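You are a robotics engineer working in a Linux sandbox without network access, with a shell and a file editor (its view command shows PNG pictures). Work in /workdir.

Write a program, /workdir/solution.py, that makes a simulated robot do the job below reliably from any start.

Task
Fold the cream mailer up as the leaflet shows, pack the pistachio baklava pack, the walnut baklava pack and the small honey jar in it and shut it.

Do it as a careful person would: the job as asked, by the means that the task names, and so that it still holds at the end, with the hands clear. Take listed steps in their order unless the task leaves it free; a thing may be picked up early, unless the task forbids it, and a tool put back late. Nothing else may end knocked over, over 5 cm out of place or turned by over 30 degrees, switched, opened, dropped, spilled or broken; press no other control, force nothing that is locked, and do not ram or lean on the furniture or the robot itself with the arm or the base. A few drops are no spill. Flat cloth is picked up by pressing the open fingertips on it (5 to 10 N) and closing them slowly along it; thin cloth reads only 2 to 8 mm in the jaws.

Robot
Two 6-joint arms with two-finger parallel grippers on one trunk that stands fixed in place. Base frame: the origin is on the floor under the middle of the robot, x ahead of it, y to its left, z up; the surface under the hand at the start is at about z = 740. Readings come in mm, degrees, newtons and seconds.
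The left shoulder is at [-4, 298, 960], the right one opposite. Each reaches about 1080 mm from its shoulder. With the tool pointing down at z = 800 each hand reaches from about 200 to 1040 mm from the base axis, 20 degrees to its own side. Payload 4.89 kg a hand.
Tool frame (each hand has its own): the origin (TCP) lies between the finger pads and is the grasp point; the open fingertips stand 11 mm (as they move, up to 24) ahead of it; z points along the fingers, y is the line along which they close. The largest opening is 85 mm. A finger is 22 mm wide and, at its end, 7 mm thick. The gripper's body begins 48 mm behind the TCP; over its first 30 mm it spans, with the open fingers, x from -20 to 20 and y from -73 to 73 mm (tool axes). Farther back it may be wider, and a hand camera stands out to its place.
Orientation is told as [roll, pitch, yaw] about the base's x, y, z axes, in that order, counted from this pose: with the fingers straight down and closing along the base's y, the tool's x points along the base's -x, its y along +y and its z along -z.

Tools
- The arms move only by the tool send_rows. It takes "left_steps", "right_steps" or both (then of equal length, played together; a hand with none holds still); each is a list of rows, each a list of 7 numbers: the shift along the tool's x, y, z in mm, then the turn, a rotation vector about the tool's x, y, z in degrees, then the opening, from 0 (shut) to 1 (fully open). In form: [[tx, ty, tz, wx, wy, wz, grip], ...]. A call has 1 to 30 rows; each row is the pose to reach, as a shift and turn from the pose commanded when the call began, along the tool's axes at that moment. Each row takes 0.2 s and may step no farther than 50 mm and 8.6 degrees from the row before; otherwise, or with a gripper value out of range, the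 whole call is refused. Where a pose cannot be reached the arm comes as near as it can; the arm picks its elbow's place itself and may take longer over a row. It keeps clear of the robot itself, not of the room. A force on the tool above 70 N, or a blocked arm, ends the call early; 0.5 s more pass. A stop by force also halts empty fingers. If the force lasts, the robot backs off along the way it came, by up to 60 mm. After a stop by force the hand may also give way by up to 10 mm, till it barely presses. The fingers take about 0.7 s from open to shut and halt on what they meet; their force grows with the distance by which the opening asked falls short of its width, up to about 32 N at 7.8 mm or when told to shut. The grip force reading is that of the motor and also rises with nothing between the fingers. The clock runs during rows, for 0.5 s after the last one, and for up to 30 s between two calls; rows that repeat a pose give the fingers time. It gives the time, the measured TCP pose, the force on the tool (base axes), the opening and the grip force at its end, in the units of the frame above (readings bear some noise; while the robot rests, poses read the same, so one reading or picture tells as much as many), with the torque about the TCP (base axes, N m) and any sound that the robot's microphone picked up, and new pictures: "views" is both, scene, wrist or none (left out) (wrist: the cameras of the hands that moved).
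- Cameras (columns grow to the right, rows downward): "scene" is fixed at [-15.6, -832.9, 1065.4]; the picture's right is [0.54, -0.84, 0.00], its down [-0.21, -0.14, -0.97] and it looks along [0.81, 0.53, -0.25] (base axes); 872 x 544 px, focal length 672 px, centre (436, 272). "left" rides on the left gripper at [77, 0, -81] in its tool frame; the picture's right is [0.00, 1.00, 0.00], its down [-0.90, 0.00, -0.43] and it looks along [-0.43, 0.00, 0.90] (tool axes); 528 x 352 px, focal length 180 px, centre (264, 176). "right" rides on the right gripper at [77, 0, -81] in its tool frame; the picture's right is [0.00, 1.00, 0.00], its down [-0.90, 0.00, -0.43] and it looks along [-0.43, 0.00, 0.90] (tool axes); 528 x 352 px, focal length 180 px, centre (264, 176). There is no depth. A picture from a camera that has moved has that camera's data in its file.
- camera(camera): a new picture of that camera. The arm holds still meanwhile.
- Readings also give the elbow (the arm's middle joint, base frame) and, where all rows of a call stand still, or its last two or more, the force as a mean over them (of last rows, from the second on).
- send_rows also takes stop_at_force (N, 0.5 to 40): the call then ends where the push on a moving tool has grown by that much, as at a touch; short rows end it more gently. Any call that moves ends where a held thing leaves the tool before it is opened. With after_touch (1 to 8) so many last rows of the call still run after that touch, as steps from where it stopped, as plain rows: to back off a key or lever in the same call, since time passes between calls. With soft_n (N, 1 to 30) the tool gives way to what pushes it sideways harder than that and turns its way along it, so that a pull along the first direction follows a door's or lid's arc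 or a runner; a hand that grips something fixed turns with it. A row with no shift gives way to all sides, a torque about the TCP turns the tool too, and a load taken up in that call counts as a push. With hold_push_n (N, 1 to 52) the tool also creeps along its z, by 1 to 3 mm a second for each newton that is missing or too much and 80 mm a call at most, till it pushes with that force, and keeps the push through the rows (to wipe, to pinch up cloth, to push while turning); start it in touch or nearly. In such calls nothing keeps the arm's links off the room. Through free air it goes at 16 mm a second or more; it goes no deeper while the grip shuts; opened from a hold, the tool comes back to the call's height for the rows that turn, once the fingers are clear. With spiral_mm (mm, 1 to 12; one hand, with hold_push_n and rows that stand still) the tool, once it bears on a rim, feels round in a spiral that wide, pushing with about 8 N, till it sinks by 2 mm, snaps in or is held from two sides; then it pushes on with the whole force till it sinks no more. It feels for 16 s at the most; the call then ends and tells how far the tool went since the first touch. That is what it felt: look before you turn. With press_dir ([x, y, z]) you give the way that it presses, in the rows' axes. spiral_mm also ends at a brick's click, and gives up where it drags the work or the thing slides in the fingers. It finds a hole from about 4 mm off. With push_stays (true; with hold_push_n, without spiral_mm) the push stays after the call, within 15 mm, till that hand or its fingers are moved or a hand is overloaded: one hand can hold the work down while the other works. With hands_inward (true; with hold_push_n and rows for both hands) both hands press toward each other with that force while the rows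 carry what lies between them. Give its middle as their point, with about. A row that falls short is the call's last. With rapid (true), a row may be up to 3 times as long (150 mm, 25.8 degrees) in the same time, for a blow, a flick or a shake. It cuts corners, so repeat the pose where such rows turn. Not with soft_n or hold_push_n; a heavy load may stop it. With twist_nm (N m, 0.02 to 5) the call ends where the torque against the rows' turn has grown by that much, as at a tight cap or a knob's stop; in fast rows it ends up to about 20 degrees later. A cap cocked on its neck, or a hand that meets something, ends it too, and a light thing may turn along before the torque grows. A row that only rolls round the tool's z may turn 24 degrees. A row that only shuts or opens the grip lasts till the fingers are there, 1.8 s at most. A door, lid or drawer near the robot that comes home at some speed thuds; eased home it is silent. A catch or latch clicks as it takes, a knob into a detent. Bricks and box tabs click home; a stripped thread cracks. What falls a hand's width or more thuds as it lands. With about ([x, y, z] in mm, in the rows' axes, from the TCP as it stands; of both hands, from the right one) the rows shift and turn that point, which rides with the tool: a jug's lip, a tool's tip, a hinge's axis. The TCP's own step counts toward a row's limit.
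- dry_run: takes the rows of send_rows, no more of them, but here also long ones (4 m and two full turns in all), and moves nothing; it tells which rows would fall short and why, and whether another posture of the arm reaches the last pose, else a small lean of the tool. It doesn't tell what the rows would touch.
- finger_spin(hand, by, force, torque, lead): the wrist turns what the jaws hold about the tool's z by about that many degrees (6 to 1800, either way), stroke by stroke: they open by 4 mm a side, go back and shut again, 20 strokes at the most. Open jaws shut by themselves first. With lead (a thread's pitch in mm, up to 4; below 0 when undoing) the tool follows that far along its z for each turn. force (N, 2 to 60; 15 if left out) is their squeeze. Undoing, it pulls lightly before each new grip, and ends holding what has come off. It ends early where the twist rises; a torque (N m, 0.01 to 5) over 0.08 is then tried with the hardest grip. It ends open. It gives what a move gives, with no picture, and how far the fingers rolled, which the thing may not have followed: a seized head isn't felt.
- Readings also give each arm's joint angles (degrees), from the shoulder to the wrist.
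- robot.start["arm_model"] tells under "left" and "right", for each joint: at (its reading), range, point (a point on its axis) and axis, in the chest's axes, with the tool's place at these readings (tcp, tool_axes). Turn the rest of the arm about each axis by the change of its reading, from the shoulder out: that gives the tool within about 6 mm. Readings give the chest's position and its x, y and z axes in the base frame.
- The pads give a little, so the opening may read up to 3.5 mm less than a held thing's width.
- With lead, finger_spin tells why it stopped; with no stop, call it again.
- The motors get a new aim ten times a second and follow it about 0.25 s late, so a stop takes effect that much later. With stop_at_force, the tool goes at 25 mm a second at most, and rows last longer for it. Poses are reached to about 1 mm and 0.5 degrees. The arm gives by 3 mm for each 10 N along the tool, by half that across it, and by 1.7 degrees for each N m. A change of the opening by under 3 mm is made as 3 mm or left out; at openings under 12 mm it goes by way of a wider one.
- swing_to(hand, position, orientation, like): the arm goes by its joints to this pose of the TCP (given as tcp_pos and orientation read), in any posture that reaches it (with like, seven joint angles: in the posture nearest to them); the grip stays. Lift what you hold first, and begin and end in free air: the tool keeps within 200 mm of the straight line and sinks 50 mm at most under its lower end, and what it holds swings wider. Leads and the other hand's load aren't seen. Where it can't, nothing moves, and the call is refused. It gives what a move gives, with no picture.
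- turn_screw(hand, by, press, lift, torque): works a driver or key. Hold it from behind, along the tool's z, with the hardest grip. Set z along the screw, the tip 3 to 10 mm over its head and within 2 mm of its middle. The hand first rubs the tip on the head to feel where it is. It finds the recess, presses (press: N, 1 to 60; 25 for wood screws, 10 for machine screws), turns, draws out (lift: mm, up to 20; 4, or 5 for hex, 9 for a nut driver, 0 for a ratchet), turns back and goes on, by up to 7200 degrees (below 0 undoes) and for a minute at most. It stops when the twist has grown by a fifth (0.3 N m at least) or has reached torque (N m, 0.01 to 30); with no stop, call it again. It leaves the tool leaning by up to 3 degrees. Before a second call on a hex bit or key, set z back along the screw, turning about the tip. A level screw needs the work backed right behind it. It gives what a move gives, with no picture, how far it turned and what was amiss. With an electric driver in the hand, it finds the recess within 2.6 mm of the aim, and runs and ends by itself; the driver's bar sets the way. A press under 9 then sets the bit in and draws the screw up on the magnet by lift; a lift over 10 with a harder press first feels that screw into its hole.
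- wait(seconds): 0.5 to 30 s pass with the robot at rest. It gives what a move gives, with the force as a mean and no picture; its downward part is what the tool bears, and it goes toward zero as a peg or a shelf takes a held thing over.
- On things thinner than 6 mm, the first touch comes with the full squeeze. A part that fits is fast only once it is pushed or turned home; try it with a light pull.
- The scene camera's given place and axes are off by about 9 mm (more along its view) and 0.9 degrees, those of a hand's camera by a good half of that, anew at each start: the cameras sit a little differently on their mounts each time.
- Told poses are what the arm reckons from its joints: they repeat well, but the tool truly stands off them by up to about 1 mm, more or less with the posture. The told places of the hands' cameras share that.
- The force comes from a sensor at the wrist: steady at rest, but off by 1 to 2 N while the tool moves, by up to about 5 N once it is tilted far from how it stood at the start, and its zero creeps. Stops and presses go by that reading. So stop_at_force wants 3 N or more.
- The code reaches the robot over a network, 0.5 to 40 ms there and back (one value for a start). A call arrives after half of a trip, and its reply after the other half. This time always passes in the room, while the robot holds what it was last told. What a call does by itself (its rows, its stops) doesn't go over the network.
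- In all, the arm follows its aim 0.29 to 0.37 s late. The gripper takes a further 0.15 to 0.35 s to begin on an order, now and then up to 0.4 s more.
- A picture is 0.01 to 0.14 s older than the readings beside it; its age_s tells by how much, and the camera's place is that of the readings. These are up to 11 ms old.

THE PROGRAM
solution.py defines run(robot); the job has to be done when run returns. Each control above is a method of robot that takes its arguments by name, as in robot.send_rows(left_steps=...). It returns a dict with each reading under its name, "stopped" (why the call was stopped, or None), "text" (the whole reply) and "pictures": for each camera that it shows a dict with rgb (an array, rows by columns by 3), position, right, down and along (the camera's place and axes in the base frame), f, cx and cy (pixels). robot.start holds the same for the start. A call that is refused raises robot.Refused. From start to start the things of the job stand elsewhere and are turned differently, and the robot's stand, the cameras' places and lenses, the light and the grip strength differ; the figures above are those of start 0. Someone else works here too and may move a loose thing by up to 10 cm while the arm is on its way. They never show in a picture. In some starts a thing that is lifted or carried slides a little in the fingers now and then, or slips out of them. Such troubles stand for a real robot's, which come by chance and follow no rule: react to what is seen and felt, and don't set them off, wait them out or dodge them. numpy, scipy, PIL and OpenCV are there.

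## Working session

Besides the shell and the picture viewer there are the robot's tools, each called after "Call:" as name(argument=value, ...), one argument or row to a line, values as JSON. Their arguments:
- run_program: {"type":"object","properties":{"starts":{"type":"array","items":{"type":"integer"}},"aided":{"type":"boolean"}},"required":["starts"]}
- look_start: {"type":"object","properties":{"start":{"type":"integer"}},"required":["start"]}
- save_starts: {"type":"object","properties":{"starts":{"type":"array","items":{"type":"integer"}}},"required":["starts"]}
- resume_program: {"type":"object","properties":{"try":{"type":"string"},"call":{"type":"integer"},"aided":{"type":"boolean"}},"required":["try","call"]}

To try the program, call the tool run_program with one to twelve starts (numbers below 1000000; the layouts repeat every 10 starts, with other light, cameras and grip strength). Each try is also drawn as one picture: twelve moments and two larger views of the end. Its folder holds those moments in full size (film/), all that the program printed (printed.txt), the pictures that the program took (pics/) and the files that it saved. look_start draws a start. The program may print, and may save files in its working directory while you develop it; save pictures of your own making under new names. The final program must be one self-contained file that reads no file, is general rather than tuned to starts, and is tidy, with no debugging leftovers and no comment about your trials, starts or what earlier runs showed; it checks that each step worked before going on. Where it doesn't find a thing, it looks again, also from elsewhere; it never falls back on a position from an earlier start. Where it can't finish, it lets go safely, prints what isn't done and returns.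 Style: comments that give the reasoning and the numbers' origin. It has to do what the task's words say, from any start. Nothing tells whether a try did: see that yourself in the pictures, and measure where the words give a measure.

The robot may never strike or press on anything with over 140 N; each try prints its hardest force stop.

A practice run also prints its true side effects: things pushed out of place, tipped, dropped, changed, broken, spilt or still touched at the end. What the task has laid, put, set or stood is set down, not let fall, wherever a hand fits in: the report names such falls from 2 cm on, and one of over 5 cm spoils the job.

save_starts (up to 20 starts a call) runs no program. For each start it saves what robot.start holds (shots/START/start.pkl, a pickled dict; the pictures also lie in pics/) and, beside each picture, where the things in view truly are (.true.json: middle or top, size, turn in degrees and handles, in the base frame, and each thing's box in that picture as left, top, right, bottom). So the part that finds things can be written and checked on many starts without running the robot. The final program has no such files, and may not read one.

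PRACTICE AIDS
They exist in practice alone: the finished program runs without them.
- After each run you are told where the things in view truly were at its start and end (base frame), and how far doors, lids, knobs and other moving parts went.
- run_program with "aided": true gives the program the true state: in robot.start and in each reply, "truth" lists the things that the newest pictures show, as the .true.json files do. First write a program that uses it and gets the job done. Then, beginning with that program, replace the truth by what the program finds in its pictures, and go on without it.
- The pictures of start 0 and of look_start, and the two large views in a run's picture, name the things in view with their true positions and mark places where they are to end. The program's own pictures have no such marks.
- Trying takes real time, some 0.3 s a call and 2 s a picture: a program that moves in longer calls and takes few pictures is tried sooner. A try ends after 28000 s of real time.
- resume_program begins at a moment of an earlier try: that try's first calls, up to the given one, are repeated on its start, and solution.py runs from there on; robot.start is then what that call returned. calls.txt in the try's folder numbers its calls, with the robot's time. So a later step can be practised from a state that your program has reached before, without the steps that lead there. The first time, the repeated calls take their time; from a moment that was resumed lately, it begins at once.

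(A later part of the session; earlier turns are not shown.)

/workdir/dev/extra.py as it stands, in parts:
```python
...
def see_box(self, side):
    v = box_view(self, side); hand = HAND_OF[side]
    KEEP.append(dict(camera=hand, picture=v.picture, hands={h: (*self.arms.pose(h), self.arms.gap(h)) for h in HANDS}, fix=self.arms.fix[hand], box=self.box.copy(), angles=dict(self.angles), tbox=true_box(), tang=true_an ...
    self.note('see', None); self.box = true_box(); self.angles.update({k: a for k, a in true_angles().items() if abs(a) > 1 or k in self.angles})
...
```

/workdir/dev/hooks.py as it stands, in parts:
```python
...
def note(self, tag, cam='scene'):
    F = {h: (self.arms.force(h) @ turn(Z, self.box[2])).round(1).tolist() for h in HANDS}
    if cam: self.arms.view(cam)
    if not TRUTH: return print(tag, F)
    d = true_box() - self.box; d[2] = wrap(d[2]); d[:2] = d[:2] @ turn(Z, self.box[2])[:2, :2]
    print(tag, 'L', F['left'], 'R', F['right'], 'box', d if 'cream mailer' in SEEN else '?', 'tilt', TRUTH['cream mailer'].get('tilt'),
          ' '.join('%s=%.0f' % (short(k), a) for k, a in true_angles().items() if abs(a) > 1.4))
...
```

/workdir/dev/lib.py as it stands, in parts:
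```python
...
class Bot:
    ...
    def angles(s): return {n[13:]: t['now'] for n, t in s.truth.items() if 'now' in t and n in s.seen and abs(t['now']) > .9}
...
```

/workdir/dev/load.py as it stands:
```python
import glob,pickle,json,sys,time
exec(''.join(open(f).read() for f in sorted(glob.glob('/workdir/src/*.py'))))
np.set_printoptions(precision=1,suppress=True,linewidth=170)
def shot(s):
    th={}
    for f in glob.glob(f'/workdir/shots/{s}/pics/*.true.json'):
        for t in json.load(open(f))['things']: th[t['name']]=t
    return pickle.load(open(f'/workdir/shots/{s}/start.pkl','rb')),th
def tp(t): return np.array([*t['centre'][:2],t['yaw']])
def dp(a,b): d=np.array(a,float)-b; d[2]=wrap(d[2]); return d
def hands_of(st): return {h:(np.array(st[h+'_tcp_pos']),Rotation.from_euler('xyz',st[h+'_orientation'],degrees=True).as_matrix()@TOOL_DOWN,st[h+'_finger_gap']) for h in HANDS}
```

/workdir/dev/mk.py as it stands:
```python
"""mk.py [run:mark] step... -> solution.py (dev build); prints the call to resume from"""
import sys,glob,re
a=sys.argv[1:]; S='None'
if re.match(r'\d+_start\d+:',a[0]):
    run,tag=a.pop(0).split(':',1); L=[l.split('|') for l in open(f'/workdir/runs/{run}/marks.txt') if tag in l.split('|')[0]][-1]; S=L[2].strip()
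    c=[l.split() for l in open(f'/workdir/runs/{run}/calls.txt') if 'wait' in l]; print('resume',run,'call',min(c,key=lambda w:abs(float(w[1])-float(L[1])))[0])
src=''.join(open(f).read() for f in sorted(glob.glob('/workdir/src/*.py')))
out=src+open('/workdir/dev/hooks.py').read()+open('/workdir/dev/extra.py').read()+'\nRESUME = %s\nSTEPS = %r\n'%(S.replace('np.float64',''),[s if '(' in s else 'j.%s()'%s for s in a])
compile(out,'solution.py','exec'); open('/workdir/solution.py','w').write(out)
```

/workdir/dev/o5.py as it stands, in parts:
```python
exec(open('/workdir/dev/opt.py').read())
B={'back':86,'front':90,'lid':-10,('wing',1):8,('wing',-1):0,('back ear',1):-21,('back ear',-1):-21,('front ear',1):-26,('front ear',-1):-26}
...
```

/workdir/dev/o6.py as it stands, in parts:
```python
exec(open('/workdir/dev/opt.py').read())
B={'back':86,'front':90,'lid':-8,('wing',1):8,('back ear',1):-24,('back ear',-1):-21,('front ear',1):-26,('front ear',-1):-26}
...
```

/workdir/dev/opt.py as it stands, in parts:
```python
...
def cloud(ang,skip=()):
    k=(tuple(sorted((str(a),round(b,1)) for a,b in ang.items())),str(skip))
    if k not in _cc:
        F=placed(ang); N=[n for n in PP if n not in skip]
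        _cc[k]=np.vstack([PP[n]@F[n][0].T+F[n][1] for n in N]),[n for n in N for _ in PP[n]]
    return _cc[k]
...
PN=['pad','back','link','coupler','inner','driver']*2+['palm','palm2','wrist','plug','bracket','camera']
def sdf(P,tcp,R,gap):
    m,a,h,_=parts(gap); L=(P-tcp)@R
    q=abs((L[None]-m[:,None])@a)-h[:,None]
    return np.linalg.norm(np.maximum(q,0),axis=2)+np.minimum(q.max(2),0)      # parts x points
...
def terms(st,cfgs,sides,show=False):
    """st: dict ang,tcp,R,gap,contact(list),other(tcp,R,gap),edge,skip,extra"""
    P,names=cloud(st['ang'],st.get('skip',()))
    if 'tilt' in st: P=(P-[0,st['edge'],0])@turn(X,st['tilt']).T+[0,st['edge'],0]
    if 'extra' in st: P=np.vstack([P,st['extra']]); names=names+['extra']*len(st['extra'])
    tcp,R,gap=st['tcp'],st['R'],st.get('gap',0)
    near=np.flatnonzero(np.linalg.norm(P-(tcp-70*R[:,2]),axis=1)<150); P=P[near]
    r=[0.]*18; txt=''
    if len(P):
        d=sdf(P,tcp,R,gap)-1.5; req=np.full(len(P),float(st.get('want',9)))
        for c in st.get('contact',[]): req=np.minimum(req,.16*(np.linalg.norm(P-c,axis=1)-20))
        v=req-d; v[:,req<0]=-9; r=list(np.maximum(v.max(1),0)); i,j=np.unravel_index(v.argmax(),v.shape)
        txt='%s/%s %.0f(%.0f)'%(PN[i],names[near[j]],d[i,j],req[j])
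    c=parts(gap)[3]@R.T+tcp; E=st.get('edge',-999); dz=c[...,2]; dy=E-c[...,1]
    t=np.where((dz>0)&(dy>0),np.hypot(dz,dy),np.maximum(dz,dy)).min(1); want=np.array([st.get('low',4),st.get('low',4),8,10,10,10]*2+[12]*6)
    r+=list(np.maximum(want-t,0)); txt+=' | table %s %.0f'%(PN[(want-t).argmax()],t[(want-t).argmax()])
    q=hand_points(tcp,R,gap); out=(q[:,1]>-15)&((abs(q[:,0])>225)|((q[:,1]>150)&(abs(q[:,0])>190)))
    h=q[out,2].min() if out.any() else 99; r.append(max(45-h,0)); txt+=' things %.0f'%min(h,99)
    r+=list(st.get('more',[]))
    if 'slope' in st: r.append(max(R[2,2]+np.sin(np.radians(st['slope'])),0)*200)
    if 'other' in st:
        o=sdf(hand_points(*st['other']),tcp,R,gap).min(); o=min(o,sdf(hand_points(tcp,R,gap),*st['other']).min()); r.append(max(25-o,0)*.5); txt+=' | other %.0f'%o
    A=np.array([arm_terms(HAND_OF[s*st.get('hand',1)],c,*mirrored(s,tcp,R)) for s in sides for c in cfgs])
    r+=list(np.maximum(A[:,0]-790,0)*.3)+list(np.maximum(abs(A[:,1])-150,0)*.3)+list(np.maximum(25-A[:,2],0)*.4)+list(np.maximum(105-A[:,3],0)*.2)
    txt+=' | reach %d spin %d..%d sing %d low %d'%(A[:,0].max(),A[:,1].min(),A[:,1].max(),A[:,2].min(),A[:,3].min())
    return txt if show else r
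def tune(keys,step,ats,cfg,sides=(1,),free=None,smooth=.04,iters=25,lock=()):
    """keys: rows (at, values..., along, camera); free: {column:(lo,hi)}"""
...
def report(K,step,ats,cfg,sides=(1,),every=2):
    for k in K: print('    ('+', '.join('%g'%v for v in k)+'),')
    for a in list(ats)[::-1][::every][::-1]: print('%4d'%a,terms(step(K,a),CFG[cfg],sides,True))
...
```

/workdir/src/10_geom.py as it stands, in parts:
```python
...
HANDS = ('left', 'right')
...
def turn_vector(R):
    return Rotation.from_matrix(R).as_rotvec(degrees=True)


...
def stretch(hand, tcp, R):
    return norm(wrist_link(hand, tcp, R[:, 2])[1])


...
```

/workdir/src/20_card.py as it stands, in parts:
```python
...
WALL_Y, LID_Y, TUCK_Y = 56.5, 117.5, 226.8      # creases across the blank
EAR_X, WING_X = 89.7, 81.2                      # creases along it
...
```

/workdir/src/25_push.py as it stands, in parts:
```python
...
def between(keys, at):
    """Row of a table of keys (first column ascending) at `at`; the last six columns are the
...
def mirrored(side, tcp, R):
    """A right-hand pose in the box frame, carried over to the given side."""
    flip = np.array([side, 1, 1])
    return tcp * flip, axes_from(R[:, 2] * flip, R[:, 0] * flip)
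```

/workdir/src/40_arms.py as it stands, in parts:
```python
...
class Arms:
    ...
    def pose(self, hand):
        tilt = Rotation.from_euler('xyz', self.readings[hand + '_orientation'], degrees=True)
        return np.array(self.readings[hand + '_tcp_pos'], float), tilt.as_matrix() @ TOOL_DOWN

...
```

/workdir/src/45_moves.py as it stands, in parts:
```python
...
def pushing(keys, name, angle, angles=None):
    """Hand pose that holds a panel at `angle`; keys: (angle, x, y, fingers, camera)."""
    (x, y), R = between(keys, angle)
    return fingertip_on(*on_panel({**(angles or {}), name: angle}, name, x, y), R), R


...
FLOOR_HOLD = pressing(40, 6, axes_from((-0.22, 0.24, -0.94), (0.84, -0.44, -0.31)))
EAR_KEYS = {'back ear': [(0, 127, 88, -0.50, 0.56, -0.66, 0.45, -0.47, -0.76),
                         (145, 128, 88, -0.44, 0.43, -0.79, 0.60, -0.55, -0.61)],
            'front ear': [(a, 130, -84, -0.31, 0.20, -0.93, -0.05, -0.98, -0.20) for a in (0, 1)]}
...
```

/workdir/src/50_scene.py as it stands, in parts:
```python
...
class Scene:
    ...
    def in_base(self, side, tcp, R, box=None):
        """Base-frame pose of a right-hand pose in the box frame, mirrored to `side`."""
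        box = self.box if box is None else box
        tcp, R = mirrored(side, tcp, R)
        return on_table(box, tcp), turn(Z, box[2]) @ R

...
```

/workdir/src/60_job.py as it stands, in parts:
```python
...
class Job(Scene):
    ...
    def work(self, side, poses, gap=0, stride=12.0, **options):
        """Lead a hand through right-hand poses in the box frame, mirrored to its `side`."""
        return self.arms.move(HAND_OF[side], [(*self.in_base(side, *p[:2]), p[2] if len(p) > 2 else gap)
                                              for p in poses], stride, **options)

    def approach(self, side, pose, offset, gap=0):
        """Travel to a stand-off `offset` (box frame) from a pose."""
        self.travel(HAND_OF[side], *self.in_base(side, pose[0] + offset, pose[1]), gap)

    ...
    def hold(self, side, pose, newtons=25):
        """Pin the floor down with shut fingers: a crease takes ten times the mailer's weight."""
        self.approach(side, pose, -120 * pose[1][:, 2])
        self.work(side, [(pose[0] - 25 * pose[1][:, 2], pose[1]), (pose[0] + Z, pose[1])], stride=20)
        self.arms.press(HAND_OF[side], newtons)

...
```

```bash
cd /workdir; python3 - <<'EOF'
exec(open('/workdir/dev/load.py').read())
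st,_=shot(8)
for h in HANDS:
  for k,v in st['arm_model'][h].items(): print(h,k,v)
EOF
cat > /tmp/probe.py <<'EOF'
def probe(j):
    a=j.arms; p0,R0=a.pose('right'); print(a.readings['right_joint angles'], stretch('right',p0,R0))
    p,R=pushing(EAR_KEYS['front ear'],('front ear',1),0,{'front':85})
    for o in ([36,-32,8],[20,-32,8],[0,-32,8],[36,-32,60],[36,-32,120],[80,-80,120],[80,-80,220]):
        q,Q=j.in_base(1,p+o,R)
        r=a.robot.dry_run(right_steps=[np.r_[R0.T@(q-p0),turn_vector(R0.T@Q),0].tolist()])
        print(o,round(stretch('right',q,Q)),r['text'][:400])
EOF
cp dev/extra.py /tmp/extra_keep.py; cat /tmp/probe.py >> dev/extra.py; python3 dev/mk.py "020_start8:fold_ears(-1)" "probe(j)"; cp /tmp/extra_keep.py dev/extra.py
```

```text
left at [29.45, 22.11, 0.0, 73.1, 95.25, 89.97, 29.52]
left range [[-170.0, 170.0], [-95.0, 112.0], [0.0, 0.0], [2.0, 164.0], [-66.0, 273.0], [-170.0, 170.0], [-175.0, 175.0]]
left point [[60.0, 420.0, 0.0], [-7.8, 299.8, 0.0], [-7.8, 299.8, 0.0], [195.9, 335.3, 393.7], [535.8, 143.3, 358.1], [473.4, 32.7, 358.1], [560.5, -16.5, 258.2]]
left axis [[0.0, 0.0, -1.0], [0.4916, 0.8708, 0.0], [0.0, 0.0, 0.0], [0.4916, 0.8708, 0.0], [-0.4916, -0.8708, 0.0], [0.8708, -0.4916, 0.0007], [-0.0004, 0.0007, 1.0]]
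left slides [False, False, False, False, False, False, False]
left tcp [560.5, -16.6, 116.2]
left tool_axes [[-1.0, -0.0012, -0.0004], [-0.0012, 1.0, -0.0007], [0.0004, -0.0007, -1.0]]
right at [-18.18, -14.05, 0.0, 111.68, 97.68, 90.03, -18.23]
right range [[-170.0, 170.0], [-95.0, 112.0], [0.0, 0.0], [2.0, 164.0], [-66.0, 273.0], [-170.0, 170.0], [-175.0, 175.0]]
right point [[60.0, -420.0, 0.0], [103.1, -288.9, 0.0], [103.1, -288.9, 0.0], [-35.9, -381.1, 412.3], [333.3, -502.4, 360.3], [372.9, -381.7, 360.3], [468.0, -413.0, 260.4]]
right axis [[0.0, 0.0, 1.0], [0.3121, 0.9501, 0.0], [0.0, 0.0, 0.0], [0.3121, 0.9501, 0.0], [-0.3121, -0.9501, 0.0], [-0.9501, 0.3121, -0.001], [0.0008, -0.0008, -1.0]]
right slides [False, False, False, False, False, False, False]
right tcp [468.1, -413.1, 118.3]
right tool_axes [[-1.0, -0.0008, -0.0008], [-0.0008, 1.0, -0.0008], [0.0008, -0.0008, -1.0]]
resume 020_start8 call 96
```

Call:
resume_program(
  try="020_start8",
  call=110,
  aided=true,
)

```text
start 8: the program ran to its end; ended at 222 s after 8 calls; force stops 0; side effects: gift box is still touched; picture: runs/021_start8/film.png
truly, at the start (base frame, mm): cream mailer middle [699.0, -322.0, 741.0], turned -126.0 degrees; pistachio baklava pack middle [934.0, -87.0, 754.0], turned -95.0 degrees; cream mailer inside top [702.0, -324.0, 743.0], turned -126.0 degrees; walnut baklava pack middle [978.0, -278.0, 754.0], turned -11.0 degrees; small honey jar middle [618.0, -639.0, 756.0], turned -164.0 degrees; cream mailer right front ear middle [562.0, -365.0, 741.0], turned to -0.0 degrees (shut 90.0, open 0.0); cream mailer right inner wall middle [587.0, -477.0, 741.0], turned to 0.0 degrees (shut 90.0, open 0.0); cream mailer right wall top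 middle [607.0, -450.0, 741.0], turned to 0.0 degrees (shut 90.0, open 0.0); cream mailer right outer wall middle [626.0, -422.0, 741.0], turned to -0.0 degrees (shut 90.0, open 0.0); cream mailer left front ear middle [697.0, -178.0, 741.0], turned to -0.0 degrees (shut 90.0, open 0.0); cream mailer front wall middle [629.0, -271.0, 741.0], turned to 0.0 degrees (shut 90.0, open 0.0); cream mailer right back ear middle [701.0, -465.0, 741.0], turned to 0.0 degrees (shut 90.0, open 0.0); cream mailer left wall top middle [791.0, -194.0, 741.0], turned to 0.0 degrees (shut 90.0, open 0.0); cream mailer left inner wall middle [811.0, -167.0, 741.0], turned to 0.0 degrees (shut 90.0, open 0.0); cream mailer left outer wall middle [772.0, -221.0, 741.0], turned to -0.0 degrees (shut 90.0, open 0.0)
truly, at the end (base frame, mm): cream mailer middle [601.0, -297.0, 741.0], turned -132.0 degrees; pistachio baklava pack middle [934.0, -87.0, 754.0], turned -95.0 degrees; cream mailer inside top [604.0, -300.0, 743.0], turned -132.0 degrees; walnut baklava pack middle [978.0, -278.0, 754.0], turned -11.0 degrees; small honey jar middle [618.0, -639.0, 756.0], turned -164.0 degrees; cream mailer left back ear middle [695.0, -254.0, 776.0], turned to 78.3 degrees (shut 90.0, open 0.0); cream mailer back wall middle [649.0, -341.0, 771.0], turned to 73.4 degrees (shut 90.0, open 0.0); cream mailer left front ear middle [640.0, -201.0, 773.0], turned to 73.1 degrees (shut 90.0, open 0.0); cream mailer front wall middle [557.0, -258.0, 772.0], turned to 85.3 degrees (shut 90.0, open 0.0); cream mailer left outer wall middle [684.0, -205.0, 741.0], turned to 0.0 degrees (shut 90.0, open 0.0); cream mailer right front ear middle [474.0, -334.0, 770.0], turned to -25.6 degrees (shut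 90.0, open 0.0); cream mailer left wall top middle [706.0, -180.0, 742.0], turned to 0.4 degrees (shut 90.0, open 0.0); cream mailer lid middle [674.0, -363.0, 849.0], turned to -9.4 degrees (shut 90.0, open 0.0); cream mailer left lid wing middle [744.0, -285.0, 850.0], turned to 0.0 degrees (shut 90.0, open 0.0); cream mailer right back ear middle [568.0, -396.0, 776.0], turned to 77.8 degrees (shut 90.0, open 0.0); cream mailer right wall top middle [495.0, -415.0, 742.0], turned to 0.1 degrees (shut 90.0, open 0.0)
truly, parts that move: cream mailer right front ear turns from 90 (shut) to 0 (open) degrees: -0 at the start, -25.7 to -0 on the way, -25.6 at the end; cream mailer right inner wall turns from 90 (shut) to 0 (open) degrees: 0 at the start, -0.1 to 0 on the way, -0.1 at the end; cream mailer right wall top turns from 90 (shut) to 0 (open) degrees: 0 at the start, 0 to 0.1 on the way, 0.1 at the end; cream mailer right outer wall turns from 90 (shut) to 0 (open) degrees: -0 at the start, -0 to -0 on the way, 0 at the end; cream mailer left front ear turns from 90 (shut) to 0 (open) degrees: -0 at the start, -25.7 to 142.4 on the way, 73.1 at the end; cream mailer front wall turns from 90 (shut) to 0 (open) degrees: 0 at the start, 0 to 90.3 on the way, 85.3 at the end; cream mailer right back ear turns from 90 (shut) to 0 (open) degrees: 0 at the start, -21 to 145.4 on the way, 77.8 at the end; cream mailer left wall top turns from 90 (shut) to 0 (open) degrees: 0 at the start, -0.1 to 0.4 on the way, 0.4 at the end
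[-17.4, -1.7, 0.0, 159.5, 181.6, 78.6, 12.2] 148.79715127352515
[36, -32, 8] 133 right hand would fall short: row 1 (row 1: the arm would meet the robot's body; short by 54.0 mm and 18.0 degrees; no clear posture reaches the last pose from here; it does with the tool turned by [-10.0, 10.0, -3.0] degrees about the base axes)
[20, -32, 8] 147 right hand would fall short: row 1 (row 1: the arm would meet the robot's body; short by 50.0 mm and 18.0 degrees; no clear posture reaches the last pose from here; it does with the tool turned by [-10.0, 10.0, -3.0] degrees about the base axes)
[0, -32, 8] 165 every row is in reach
[36, -32, 60] 153 every row is in reach
[36, -32, 120] 193 every row is in reach
[80, -80, 120] 155 right hand would fall short: row 1 (row 1: the arm would meet the robot's body; short by 105.0 mm and 17.0 degrees; no clear posture reaches the last pose from here; it does with the tool turned by [-10.0, 10.0, -3.0] degrees about the base axes)
[80, -80, 220] 252 every row is in reach
```

```bash
cd /workdir; python3 - <<'EOF'
p='dev/opt.py'; s=open(p).read()
s=s.replace("r+=list(np.maximum(A[:,0]-790,0)*.3)","r+=list(np.maximum(A[:,0]-790,0)*.3+np.maximum(205-A[:,0],0)*.3)")
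s=s.replace("' | reach %d spin %d..%d sing %d low %d'%(A[:,0].max(),","' | reach %d..%d spin %d..%d sing %d low %d'%(A[:,0].min(),A[:,0].max(),")
open(p,'w').write(s)
EOF
cat >> dev/extra.py <<'EOF'
def ear_steps(j, side, name, keys=None):
    j.hold(-side, FLOOR_HOLD); j.see_box(side); walls = {w: j.angles[w] for w in ('front', 'back')}
    A = np.linspace(0, 145, 8); sweep = [pushing(keys or EAR_KEYS[name], (name, 1), a, walls) for a in A]
    behind = sweep[0][0] + [0, 43, 0], sweep[0][1]
    j.approach(side, behind, [36, 0, 8]); j.note('off'); j.work(side, [behind], rest=1); j.note('behind')
    j.work(side, [(sweep[0][0] + [0, 20, 0], sweep[0][1])], rest=1); j.note('half')
    for a, p in zip(A, sweep): j.work(side, [p], rest=1); j.note('%d' % a)
    for a, p in list(zip(A, sweep))[-2:-5:-1]: j.work(side, [p], rest=1); j.note('%d' % a)
EOF
python3 dev/mk.py 019_start8:raise_front_wall "ear_steps(j,-1,'back ear')"
```

```text
resume 019_start8 call 77
```

Call:
resume_program(
  try="019_start8",
  call=77,
  aided=true,
)

```text
start 8: the program ran to its end; ended at 182 s after 34 calls; force stops 0; side effects: gift box is still touched; gift box left back ear is still touched; picture: runs/022_start8/film.png
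truly, at the start (base frame, mm): cream mailer middle [699.0, -322.0, 741.0], turned -126.0 degrees; pistachio baklava pack middle [934.0, -87.0, 754.0], turned -95.0 degrees; cream mailer inside top [702.0, -324.0, 743.0], turned -126.0 degrees; walnut baklava pack middle [978.0, -278.0, 754.0], turned -11.0 degrees; small honey jar middle [618.0, -639.0, 756.0], turned -164.0 degrees; cream mailer right front ear middle [562.0, -365.0, 741.0], turned to -0.0 degrees (shut 90.0, open 0.0); cream mailer right inner wall middle [587.0, -477.0, 741.0], turned to 0.0 degrees (shut 90.0, open 0.0); cream mailer right wall top middle [607.0, -450.0, 741.0], turned to 0.0 degrees (shut 90.0, open 0.0); cream mailer right outer wall middle [626.0, -422.0, 741.0], turned to -0.0 degrees (shut 90.0, open 0.0); cream mailer left front ear middle [697.0, -178.0, 741.0], turned to -0.0 degrees (shut 90.0, open 0.0); cream mailer front wall middle [629.0, -271.0, 741.0], turned to 0.0 degrees (shut 90.0, open 0.0); cream mailer right back ear middle [701.0, -465.0, 741.0], turned to 0.0 degrees (shut 90.0, open 0.0); cream mailer left wall top middle [791.0, -194.0, 741.0], turned to 0.0 degrees (shut 90.0, open 0.0); cream mailer left inner wall middle [811.0, -167.0, 741.0], turned to 0.0 degrees (shut 90.0, open 0.0); cream mailer left outer wall middle [772.0, -221.0, 741.0], turned to -0.0 degrees (shut 90.0, open 0.0)
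truly, at the end (base frame, mm): cream mailer middle [599.0, -296.0, 741.0], turned -131.0 degrees; pistachio baklava pack middle [934.0, -87.0, 754.0], turned -95.0 degrees; cream mailer inside top [602.0, -299.0, 743.0], turned -131.0 degrees; walnut baklava pack middle [978.0, -278.0, 754.0], turned -11.0 degrees; small honey jar middle [618.0, -639.0, 756.0], turned -164.0 degrees; cream mailer left back ear middle [692.0, -253.0, 776.0], turned to 81.0 degrees (shut 90.0, open 0.0); cream mailer left outer wall middle [681.0, -203.0, 741.0], turned to 0.0 degrees (shut 90.0, open 0.0); cream mailer back wall middle [648.0, -339.0, 771.0], turned to 74.6 degrees (shut 90.0, open 0.0); cream mailer left wall top middle [704.0, -178.0, 742.0], turned to 0.4 degrees (shut 90.0, open 0.0); cream mailer front wall middle [557.0, -259.0, 772.0], turned to 90.2 degrees (shut 90.0, open 0.0); cream mailer left inner wall middle [726.0, -153.0, 742.0], turned to 0.0 degrees (shut 90.0, open 0.0); cream mailer right outer wall middle [517.0, -389.0, 742.0], turned to 0.1 degrees (shut 90.0, open 0.0); cream mailer left front ear middle [623.0, -167.0, 771.0], turned to -25.7 degrees (shut 90.0, open 0.0); cream mailer right back ear middle [579.0, -429.0, 767.0], turned to -20.5 degrees (shut 90.0, open 0.0); cream mailer left lid wing middle [741.0, -282.0, 851.0], turned to 0.0 degrees (shut 90.0, open 0.0); cream mailer right front ear middle [474.0, -336.0, 771.0], turned to -25.7 degrees (shut 90.0, open 0.0)
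truly, parts that move: cream mailer right front ear turns from 90 (shut) to 0 (open) degrees: -0 at the start, -25.7 to -0 on the way, -25.7 at the end; cream mailer right inner wall turns from 90 (shut) to 0 (open) degrees: 0 at the start, -0.1 to 0 on the way, -0.1 at the end; cream mailer right wall top turns from 90 (shut) to 0 (open) degrees: 0 at the start, 0 to 0.1 on the way, 0.1 at the end; cream mailer right outer wall turns from 90 (shut) to 0 (open) degrees: -0 at the start, -0 to 0.1 on the way, 0.1 at the end; cream mailer left front ear turns from 90 (shut) to 0 (open) degrees: -0 at the start, -25.7 to -0 on the way, -25.7 at the end; cream mailer front wall turns from 90 (shut) to 0 (open) degrees: 0 at the start, 0 to 90.3 on the way, 90.2 at the end; cream mailer right back ear turns from 90 (shut) to 0 (open) degrees: 0 at the start, -21 to 0 on the way, -20.5 at the end; cream mailer left wall top turns from 90 (shut) to 0 (open) degrees: 0 at the start, -0.1 to 0.4 on the way, 0.4 at the end
see L [-0.5, -1.4, -1.0] R [3.3, -2.4, 24.1] box [ 1.5 -1.4  0. ] tilt 0 wR=8 lid=-10 feR=-26 front=90 beR=-21 back=86 beL=-21
off L [-0.9, -1.2, -0.8] R [3.3, -3.4, 24.2] box [-0.7  0.7  0. ] tilt 0 lid=-10 feR=-26 front=90 beR=-21 back=86 beL=-21
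behind L [-1.1, -1.9, -0.9] R [3.3, -2.9, 24.4] box [-0.7  0.7  0. ] tilt 0 lid=-10 feR=-26 front=90 beR=-21 back=86 beL=-21
half L [-1.8, -0.2, 0.3] R [3.7, -2.9, 23.9] box [-0.7  0.7  0. ] tilt 0 lid=-10 feR=-26 front=90 beR=-21 back=86 beL=-8
0 L [-0.7, -0.9, -0.8] R [3.3, -2.9, 24.3] box [-0.7  0.7  0. ] tilt 0 lid=-10 feR=-26 front=90 beR=-21 back=93 beL=14
20 L [-2.2, -0.3, -0.6] R [3.1, -2.6, 24.3] box [-0.7  0.7  0. ] tilt 0 lid=-10 feR=-26 front=90 beR=-21 back=94 beL=28
41 L [-4.2, 4.5, 2.6] R [2.9, -5.7, 24.3] box [ 0.  -1.4  2. ] tilt 0 lid=-10 front=90 beR=-21 back=94 feL=-26 beL=39
62 L [-8.3, 5.9, 5.3] R [5.2, -8.7, 25.4] box [ 1.6 -5.6  5. ] tilt 0 lid=-10 front=90 beR=-21 back=94 feL=-26 beL=42
82 L [-3.6, 0.9, 0.0] R [5.3, -8.9, 25.1] box [ 2.3 -6.3  6. ] tilt 0 lid=-10 front=90 beR=-21 back=92 feL=-26 beL=75
103 L [-2.9, -1.3, -0.7] R [5.3, -8.5, 25.2] box [ 2.3 -6.3  6. ] tilt 0 feR=-26 front=90 beR=-21 back=91 feL=-26 beL=114
124 L [-2.4, -2.0, -0.7] R [5.2, -8.9, 25.2] box [ 2.3 -6.3  6. ] tilt 0 feR=-26 front=90 beR=-21 back=78 feL=-26 beL=137
145 L [-1.8, -1.5, -0.2] R [4.7, -8.5, 24.8] box [ 1.6 -5.6  6. ] tilt 0 lid=-10 feR=-26 front=90 beR=-21 back=75 feL=-26 beL=152
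124 L [-1.0, -1.8, -0.2] R [4.7, -7.4, 24.7] box [ 1.6 -5.6  6. ] tilt 0 feR=-26 front=90 beR=-21 back=75 feL=-26 beL=134
103 L [-0.9, -1.4, -0.6] R [4.5, -7.2, 24.6] box [ 1.6 -5.6  6. ] tilt 0 feR=-26 front=90 beR=-20 back=75 feL=-26 beL=108
82 L [-0.3, -1.5, -1.3] R [4.6, -7.1, 24.7] box [ 1.6 -5.6  6. ] tilt 0 feR=-26 front=90 beR=-20 back=75 feL=-26 beL=81
```

```bash
cd /workdir; cat > dev/o6.py <<'EOF'
exec(open('/workdir/dev/opt.py').read())
B={'back':86,'front':90,'lid':-8,('wing',1):8,('back ear',1):-24,('back ear',-1):-21,('front ear',1):-26,('front ear',-1):-26}
H=(*mirrored(-1,*FLOOR_HOLD),0)
N=('back ear',1)
def tip(K,a):
    (r,z),R=between(K,a); c=np.array([EAR_X+r*np.cos(np.radians(a)),WALL_Y-r*np.sin(np.radians(a)),z]); return c-24*R[:,2],R
def step(K,a):
    if a<=-55:
        p,R=tip(K,-55); p=p-R[:,2]*(-55-a)*25
        return dict(ang=B,tcp=p,R=R,other=H,edge=-30,want=7,low=8)
    p,R=tip(K,a)
    return dict(ang=B,skip=(N,),tcp=p,R=R,other=H,edge=-30,want=7,low=8)
A=[-57,-56,-55,-35,-15,10,35,60,90,115,135]
def ear_angle(p,R):
    for a in range(175,-60,-1):
        P,n=cloud({**B,N:a}); P=P[[k==N for k in n]]; d=sdf(P,p,R,0)
        if d.min()<1.5: return a+1,PN[d.min(1).argmin()],(P[d.min(0).argmin()]-[EAR_X,WALL_Y,0]).round()
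def show(K):
    for a in A[2:]: print(a,ear_angle(*tip(K,a)))
if sys.argv[1][0]=='(':
  k=eval(sys.argv[1])
  K=tune([(-55,64,20,*k),(-15,50,20,*k),(35,43,20,*k),(135,42,20,*k)],step,A,'A',(1,-1),free={2:(10,22)},smooth=.05,iters=14); show(K)
else: K=eval(sys.argv[1]); report(K,step,A,'A',(1,-1),1); show(K)
EOF
python3 dev/o6.py "(-0.5,0.56,-0.66,0.45,-0.47,-0.76)"
```

```text
cost 205.6
    (-55, 64, 25, -0.51, 0.46, -0.73, 0.82, -0, -0.57),
    (-15, 50, 22, -0.4, 0.45, -0.8, 0.7, -0.41, -0.58),
    (35, 43, 17, -0.39, 0.44, -0.81, 0.5, -0.63, -0.59),
    (135, 42, 19, -0.62, 0.39, -0.68, 0.38, -0.62, -0.69),
 -57 pad/('back ear', 1) 18(7) | table pad 52 things 80 | other 168 | reach 208..793 spin -64..101 sing 48 low 189
 -55 back/('back ear', 1) 0(7) | table pad 16 things 44 | other 144 | reach 253..810 spin -61..98 sing 49 low 152
 -15 pad/('outer', 1) 11(7) | table pad 14 things 55 | other 136 | reach 226..769 spin -34..74 sing 56 low 234
  35 pad/('outer', 1) 8(7) | table pad 10 things 99 | other 117 | reach 210..731 spin -13..57 sing 57 low 232
  90 pad/('outer', 1) 7(7) | table pad 10 things 99 | other 97 | reach 212..718 spin -9..58 sing 49 low 216
 135 pad/floor 7(7) | table pad 9 things 99 | other 75 | reach 238..735 spin -7..58 sing 43 low 199
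-55 (2, 'link', array([52.,  2., 45.]))
-35 (-3, 'back', array([52.,  7., 45.]))
-15 (17, 'back', array([ 50., -11.,  46.]))
10 (37, 'back', array([ 42., -28.,  47.]))
35 (57, 'back', array([ 25., -35.,  27.]))
60 (79, 'back', array([  9., -41.,  28.]))
90 (105, 'pad', array([-11., -41.,  28.]))
115 (127, 'pad', array([-26., -34.,  27.]))
135 (147, 'pad', array([-30., -18.,  26.]))
```

```bash
cd /workdir; python3 dev/o6.py "[(-55,70,24,-0.5,0.55,-0.67,0.6,-0.3,-0.7),(-10,55,20,-0.55,0.45,-0.7,0.6,-0.4,-0.7),(30,50,18,-0.5,0.35,-0.79,0.6,-0.5,-0.6),(90,42,14,-0.3,0.28,-0.91,0.7,-0.6,-0.4),(135,42,14,-0.25,0.33,-0.91,0.6,-0.7,-0.4)]"
python3 dev/o6.py "[(-55,70,24,-0.5,0.55,-0.67,0.3,-0.6,-0.7),(-10,55,20,-0.55,0.45,-0.7,0.3,-0.7,-0.7),(30,50,18,-0.5,0.35,-0.79,0.3,-0.8,-0.6),(90,42,14,-0.3,0.28,-0.91,0.6,-0.7,-0.4),(135,42,14,-0.3,0.33,-0.9,0.6,-0.7,-0.4)]" | tail -n +6
```

```text
    (-55, 70, 24, -0.5, 0.55, -0.67, 0.6, -0.3, -0.7),
    (-10, 55, 20, -0.55, 0.45, -0.7, 0.6, -0.4, -0.7),
    (30, 50, 18, -0.5, 0.35, -0.79, 0.6, -0.5, -0.6),
    (90, 42, 14, -0.3, 0.28, -0.91, 0.7, -0.6, -0.4),
    (135, 42, 14, -0.25, 0.33, -0.91, 0.6, -0.7, -0.4),
 -57 pad/('back ear', 1) 16(7) | table pad 48 things 60 | other 158 | reach 200..775 spin -38..74 sing 46 low 235
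 -56 back/('back ear', 1) 2(7) | table pad 31 things 43 | other 147 | reach 225..786 spin -36..73 sing 46 low 145
 -55 back/('back ear', 1) 2(7) | table pad 15 things 27 | other 139 | reach 250..797 spin -35..71 sing 47 low 128
 -35 back/('outer', 1) 23(7) | table pad 13 things 28 | other 151 | reach 226..789 spin -36..74 sing 46 low 133
 -15 pad/('outer', 1) 10(7) | table pad 12 things 30 | other 157 | reach 207..779 spin -36..75 sing 46 low 206
  10 pad/('outer', 1) 9(7) | table pad 12 things 63 | other 153 | reach 195..767 spin -34..75 sing 49 low 218
  35 pad/('outer', 1) 8(7) | table pad 11 things 95 | other 138 | reach 199..756 spin -30..73 sing 54 low 231
  60 pad/('outer', 1) 7(7) | table pad 10 things 99 | other 112 | reach 220..742 spin -24..70 sing 60 low 244
  90 pad/('outer', 1) 6(7) | table pad 9 things 99 | other 78 | reach 262..740 spin -18..66 sing 67 low 256
 115 pad/floor 6(7) | table pad 9 things 99 | other 56 | reach 281..733 spin -10..59 sing 69 low 256
 135 pad/floor 7(7) | table pad 9 things 99 | other 43 | reach 299..734 spin -5..54 sing 70 low 256
-55 (11, 'coupler', array([52., -6., 46.]))
-35 (-12, 'back', array([51., 15., 44.]))
-15 (7, 'back', array([52., -3., 39.]))
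10 (30, 'back', array([ 46., -23.,  37.]))
35 (53, 'back', array([ 32., -39.,  34.]))
60 (78, 'back', array([ 12., -49.,  27.]))
90 (108, 'pad', array([-13., -41.,  20.]))
115 (130, 'pad', array([-28., -33.,  19.]))
135 (152, 'pad', array([-31., -16.,  18.]))
 -57 pad/('back ear', 1) 15(7) | table pad 48 things 60 | other 150 | reach 200..775 spin -13..49 sing 46 low 235
 -56 back/('back ear', 1) 0(7) | table pad 32 things 43 | other 138 | reach 225..786 spin -11..47 sing 46 low 145
 -55 back/('back ear', 1) 0(7) | table pad 15 things 31 | other 130 | reach 250..797 spin -10..46 sing 47 low 128
 -35 coupler/('wing', 1) 23(7) | table pad 13 things 28 | other 141 | reach 226..789 spin -11..49 sing 46 low 133
 -15 pad/('outer', 1) 11(7) | table pad 11 things 54 | other 145 | reach 207..779 spin -12..51 sing 45 low 206
  10 pad/('outer', 1) 8(7) | table pad 10 things 55 | other 140 | reach 195..767 spin -10..51 sing 49 low 218
  35 pad/('outer', 1) 7(7) | table pad 10 things 66 | other 126 | reach 199..757 spin -7..51 sing 54 low 231
  60 pad/('outer', 1) 7(7) | table pad 9 things 99 | other 107 | reach 221..744 spin -8..54 sing 60 low 244
  90 pad/('outer', 1) 6(7) | table pad 9 things 99 | other 75 | reach 262..740 spin -10..58 sing 67 low 256
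 115 pad/floor 6(7) | table pad 9 things 99 | other 58 | reach 276..734 spin -7..56 sing 67 low 254
 135 pad/floor 6(7) | table pad 9 things 99 | other 48 | reach 289..736 spin -6..55 sing 67 low 252
-55 (-1, 'link', array([43.,  5., 50.]))
-35 (-13, 'back', array([51., 15., 30.]))
-15 (8, 'back', array([52., -5., 27.]))
10 (30, 'back', array([ 46., -24.,  25.]))
35 (53, 'back', array([ 32., -40.,  26.]))
60 (76, 'back', array([ 14., -49.,  26.]))
90 (108, 'pad', array([-13., -41.,  20.]))
115 (131, 'pad', array([-28., -33.,  19.]))
135 (152, 'pad', array([-31., -16.,  18.]))
```

```bash
cd /workdir; python3 dev/mk.py "020_start8:fold_ears(-1)" "j.fold_side(-1)"
```

```text
resume 020_start8 call 96
```

Call:
resume_program(
  try="020_start8",
  call=96,
  aided=true,
)

```text
start 8: the program ran to its end; ended at 245 s after 51 calls; force stops 0; side effects: none; picture: runs/023_start8/film.png
truly, at the start (base frame, mm): cream mailer middle [699.0, -322.0, 741.0], turned -126.0 degrees; pistachio baklava pack middle [934.0, -87.0, 754.0], turned -95.0 degrees; cream mailer inside top [702.0, -324.0, 743.0], turned -126.0 degrees; walnut baklava pack middle [978.0, -278.0, 754.0], turned -11.0 degrees; small honey jar middle [618.0, -639.0, 756.0], turned -164.0 degrees; cream mailer right front ear middle [562.0, -365.0, 741.0], turned to -0.0 degrees (shut 90.0, open 0.0); cream mailer right inner wall middle [587.0, -477.0, 741.0], turned to 0.0 degrees (shut 90.0, open 0.0); cream mailer right wall top middle [607.0, -450.0, 741.0], turned to 0.0 degrees (shut 90.0, open 0.0); cream mailer right outer wall middle [626.0, -422.0, 741.0], turned to -0.0 degrees (shut 90.0, open 0.0); cream mailer left front ear middle [697.0, -178.0, 741.0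], turned to -0.0 degrees (shut 90.0, open 0.0); cream mailer front wall middle [629.0, -271.0, 741.0], turned to 0.0 degrees (shut 90.0, open 0.0); cream mailer right back ear middle [701.0, -465.0, 741.0], turned to 0.0 degrees (shut 90.0, open 0.0); cream mailer left wall top middle [791.0, -194.0, 741.0], turned to 0.0 degrees (shut 90.0, open 0.0); cream mailer left inner wall middle [811.0, -167.0, 741.0], turned to 0.0 degrees (shut 90.0, open 0.0); cream mailer left outer wall middle [772.0, -221.0, 741.0], turned to -0.0 degrees (shut 90.0, open 0.0)
truly, at the end (base frame, mm): cream mailer middle [604.0, -299.0, 741.0], turned -137.0 degrees; pistachio baklava pack middle [934.0, -87.0, 754.0], turned -95.0 degrees; cream mailer inside top [607.0, -302.0, 743.0], turned -137.0 degrees; walnut baklava pack middle [978.0, -278.0, 754.0], turned -11.0 degrees; small honey jar middle [618.0, -639.0, 756.0], turned -164.0 degrees; cream mailer right lid wing middle [586.0, -431.0, 855.0], turned to 8.0 degrees (shut 90.0, open 0.0); cream mailer lid middle [664.0, -362.0, 853.0], turned to -9.5 degrees (shut 90.0, open 0.0); cream mailer right front ear middle [473.0, -323.0, 768.0], turned to -25.6 degrees (shut 90.0, open 0.0); cream mailer front wall middle [562.0, -254.0, 771.0], turned to 80.5 degrees (shut 90.0, open 0.0); cream mailer right back ear middle [570.0, -428.0, 769.0], turned to -20.7 degrees (shut 90.0, open 0.0); cream mailer back wall middle [647.0, -344.0, 772.0], turned to 79.4 degrees (shut 90.0, open 0.0); cream mailer right outer wall middle [514.0, -384.0, 742.0], turned to 0.1 degrees (shut 90.0, open 0.0); cream mailer tuck flap middle [683.0, -382.0, 930.0], turned to -0.0 degrees (shut 90.0, open 0.0); cream mailer left inner wall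 middle [683.0, -225.0, 811.0], turned to 65.2 degrees (shut 90.0, open 0.0); cream mailer right wall top middle [489.0, -407.0, 742.0], turned to 0.0 degrees (shut 90.0, open 0.0); cream mailer left front ear middle [648.0, -207.0, 774.0], turned to 79.0 degrees (shut 90.0, open 0.0)
truly, parts that move: cream mailer right front ear turns from 90 (shut) to 0 (open) degrees: -0 at the start, -25.7 to -0 on the way, -25.6 at the end; cream mailer right inner wall turns from 90 (shut) to 0 (open) degrees: 0 at the start, -0.1 to 0 on the way, -0.1 at the end; cream mailer right wall top turns from 90 (shut) to 0 (open) degrees: 0 at the start, 0 to 0.1 on the way, 0 at the end; cream mailer right outer wall turns from 90 (shut) to 0 (open) degrees: -0 at the start, -0 to 0.1 on the way, 0.1 at the end; cream mailer left front ear turns from 90 (shut) to 0 (open) degrees: -0 at the start, -25.7 to 142.4 on the way, 79 at the end; cream mailer front wall turns from 90 (shut) to 0 (open) degrees: 0 at the start, 0 to 90.3 on the way, 80.5 at the end; cream mailer right back ear turns from 90 (shut) to 0 (open) degrees: 0 at the start, -21 to 0 on the way, -20.7 at the end; cream mailer left wall top turns from 90 (shut) to 0 (open) degrees: 0 at the start, -0.1 to 62.6 on the way, 32.3 at the end
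=79 back=75 beR=-21 feL=88 oL=83
  lift 5 L [-4.0, -1.1, -2.4] R [2.4, 3.4, 25.8] box [-1.7  7.9 -5. ] tilt 0 feR=-26 front=80 back=75 beR=-21 feL=105 beL=99 oL=93
  over 0 L [-1.3, 0.1, -1.5] R [2.0, 3.7, 25.0] box [-1.   7.1 -5. ] tilt 0 feR=-26 lid=-9 front=80 back=75 beR=-21 feL=90 iL=2 tL=3 oL=90
  over 1 L [-1.0, 0.3, -0.9] R [1.6, 3.6, 24.9] box [-1.   7.1 -5. ] tilt 0 feR=-26 lid=-9 front=80 back=75 beR=-21 feL=90 iL=4 tL=4 oL=90
  over 2 L [-2.3, -1.0, -1.1] R [1.9, 3.7, 24.5] box [-1.   7.1 -5. ] tilt 0 feR=-26 lid=-9 front=80 back=75 beR=-21 feL=94 iL=11 tL=13 oL=91
  over 3 L [-2.2, -0.4, 1.1] R [1.8, 3.7, 24.9] box [-1.   7.1 -6. ] tilt 0 feR=-26 front=80 back=75 beR=-21 feL=98 beL=95 iL=14 tL=27 oL=92
  over 4 L [-1.1, -1.5, 1.9] R [1.9, 3.4, 25.0] box [-1.   7.1 -6. ] tilt 0 feR=-26 front=80 back=75 beR=-21 feL=97 beL=97 iL=12 tL=49 oL=92
  over 5 L [-0.0, -2.1, 2.9] R [1.7, 3.4, 24.7] box [-1.   7.1 -6. ] tilt 0 feR=-26 front=80 back=75 beR=-21 feL=93 beL=98 iL=21 tL=63 oL=90
  down 0 L [2.8, -2.8, 4.6] R [1.3, 3.8, 24.4] box [-1.   7.1 -6. ] tilt 0 feR=-26 front=80 back=75 beR=-21 feL=88 beL=88 iL=53 tL=61 oL=86
  down 1 L [7.0, -3.8, 7.0] R [1.0, 3.8, 24.3] box [-1.7  7.9 -6. ] tilt 0 feR=-26 front=80 back=76 beR=-21 feL=89 beL=89 iL=98 tL=48 oL=89
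  down 2 L [4.7, -1.7, 5.3] R [0.6, 3.4, 24.6] box [-1.7  7.9 -6. ] tilt 0 feR=-26 front=80 back=76 beR=-21 feL=89 beL=89 iL=98 tL=47 oL=89
  down 3 L [-3.1, -2.5, 4.5] R [1.2, 3.2, 25.1] box [-2.5  7.2 -6. ] tilt 0 feR=-26 front=80 back=76 beR=-21 feL=90 beL=93 iL=100 tL=46 oL=90
  down 4 L [2.1, -0.9, 13.1] R [0.8, 3.8, 24.0] box [-2.5  7.2 -6. ] tilt 0 feR=-26 front=80 back=76 beR=-21 feL=89 beL=89 iL=105 tL=46 oL=89
  down 5 L [11.4, 6.6, 16.2] R [0.0, 3.0, 24.1] box [-2.5  7.2 -6. ] tilt 0 feR=-26 front=80 back=77 beR=-21 feL=89 beL=89 iL=107 tL=46 oL=89
gap 44.6
pinched L [15.5, 6.0, 15.1] R [-2.5, 1.9, 23.9] box [-3.2  6.5 -5. ] tilt 0 feR=-26 front=80 back=77 beR=-21 feL=89 beL=89 iL=108 tL=47 oL=89
   ! stopped in row 1 (left hand): the held thing left the tool; the commanded pose is now the measured one
opened L [1.0, -1.4, 1.7] R [-3.1, 1.2, 24.2] box [-3.2  6.5 -5. ] tilt 0 feR=-26 front=80 back=79 beR=-21 feL=89 beL=89 iL=110 tL=53 oL=89
   ! stopped in row 4 (left hand): the held thing left the tool; the commanded pose is now the measured one
see L [-0.7, -0.7, -1.2] R [-1.8, -1.2, 25.3] box [-3.3  5.1 -5. ] tilt 0 wR=8 feR=-26 lid=-10 front=80 back=79 beR=-21 feL=79 beL=78 oL=51
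```

```bash
cd /workdir; head -7 runs/023_start8/printed.txt | cut -c1-220; ls runs/023_start8/pics/*.png | xargs -n1 basename | tr '\n' ' '
cat > dev/sheet.py <<'EOF'
"""sheet.py run pattern first last step x0 y0 x1 y1 cols zoom"""
import sys,glob
from PIL import Image,ImageDraw
a=sys.argv; F=sorted(glob.glob(f'/workdir/runs/{a[1]}/pics/*{a[2]}.png'))[int(a[3]):(int(a[4]) or None):int(a[5])]
b=tuple(map(int,a[6:10])); c=int(a[10]); z=float(a[11]); w,h=int((b[2]-b[0])*z),int((b[3]-b[1])*z)
W=Image.new('RGB',(w*c,h*-(-len(F)//c)))
for i,f in enumerate(F):
    im=Image.open(f).crop(b).resize((w,h),Image.LANCZOS); ImageDraw.Draw(im).text((2,2),f.split('/')[-1][:3],fill='yellow'); W.paste(im,(i%c*w,i//c*h))
W.save('/workdir/view/a.png'); print(W.size)
EOF
python3 dev/sheet.py 023_start8 scene 0 0 2 220 130 480 400 5 0.9
```

```text
see L [-1.0, -0.8, -0.8] R [3.1, -3.8, 24.3] box [0.7 0.7 0. ] tilt 0 wR=8 feR=-26 lid=-9 front=85 back=75 beR=-21 feL=73 beL=78
  lift 0 L [-0.5, -0.5, -0.7] R [2.9, -3.6, 24.6] box [0. 0. 0.] tilt 0 feR=-26 lid=-9 front=85 back=75 beR=-21 feL=73
  lift 1 L [0.1, -1.2, -3.4] R [2.4, -3.1, 24.0] box [-0.7  0.7  0. ] tilt 0 feR=-26 lid=-9 front=85 back=75 beR=-21 feL=73 oL=16
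  lift 2 L [-0.2, -1.4, -3.4] R [0.8, -0.5, 25.8] box [-1.3  1.5 -1. ] tilt 0 feR=-26 lid=-9 front=83 back=75 beR=-21 feL=75 oL=34
  lift 3 L [-2.2, -3.4, -2.8] R [0.8, 3.9, 24.8] box [-1.8  6.5 -4. ] tilt 0 feR=-26 lid=-9 front=79 back=75 beR=-21 feL=80 oL=55
  lift 4 L [-2.4, -1.2, -1.7] R [0.0, 5.5, 24.3] box [-2.4  8.6 -6. ] tilt 0 feR=-26 lid=-9 front=79 back=75 beR=-21 feL=88 oL=83
  lift 5 L [-4.0, -1.1, -2.4] R [2.4, 3.4, 25.8] box [-1.7  7.9 -5. ] tilt 0 feR=-26 front=80 back=75 beR=-21 feL=105 beL=99 oL=93
134_left.png 137_scene.png 139_scene.png 141_scene.png 143_scene.png 145_scene.png 147_scene.png 149_scene.png 151_scene.png 153_scene.png 155_scene.png 157_scene.png 159_scene.png 161_scene.png 163_scene.png 165_scene.png 167_scene.png 169_scene.png 171_scene.png 173_scene.png 175_scene.png 178_left.png (1170, 486)
```

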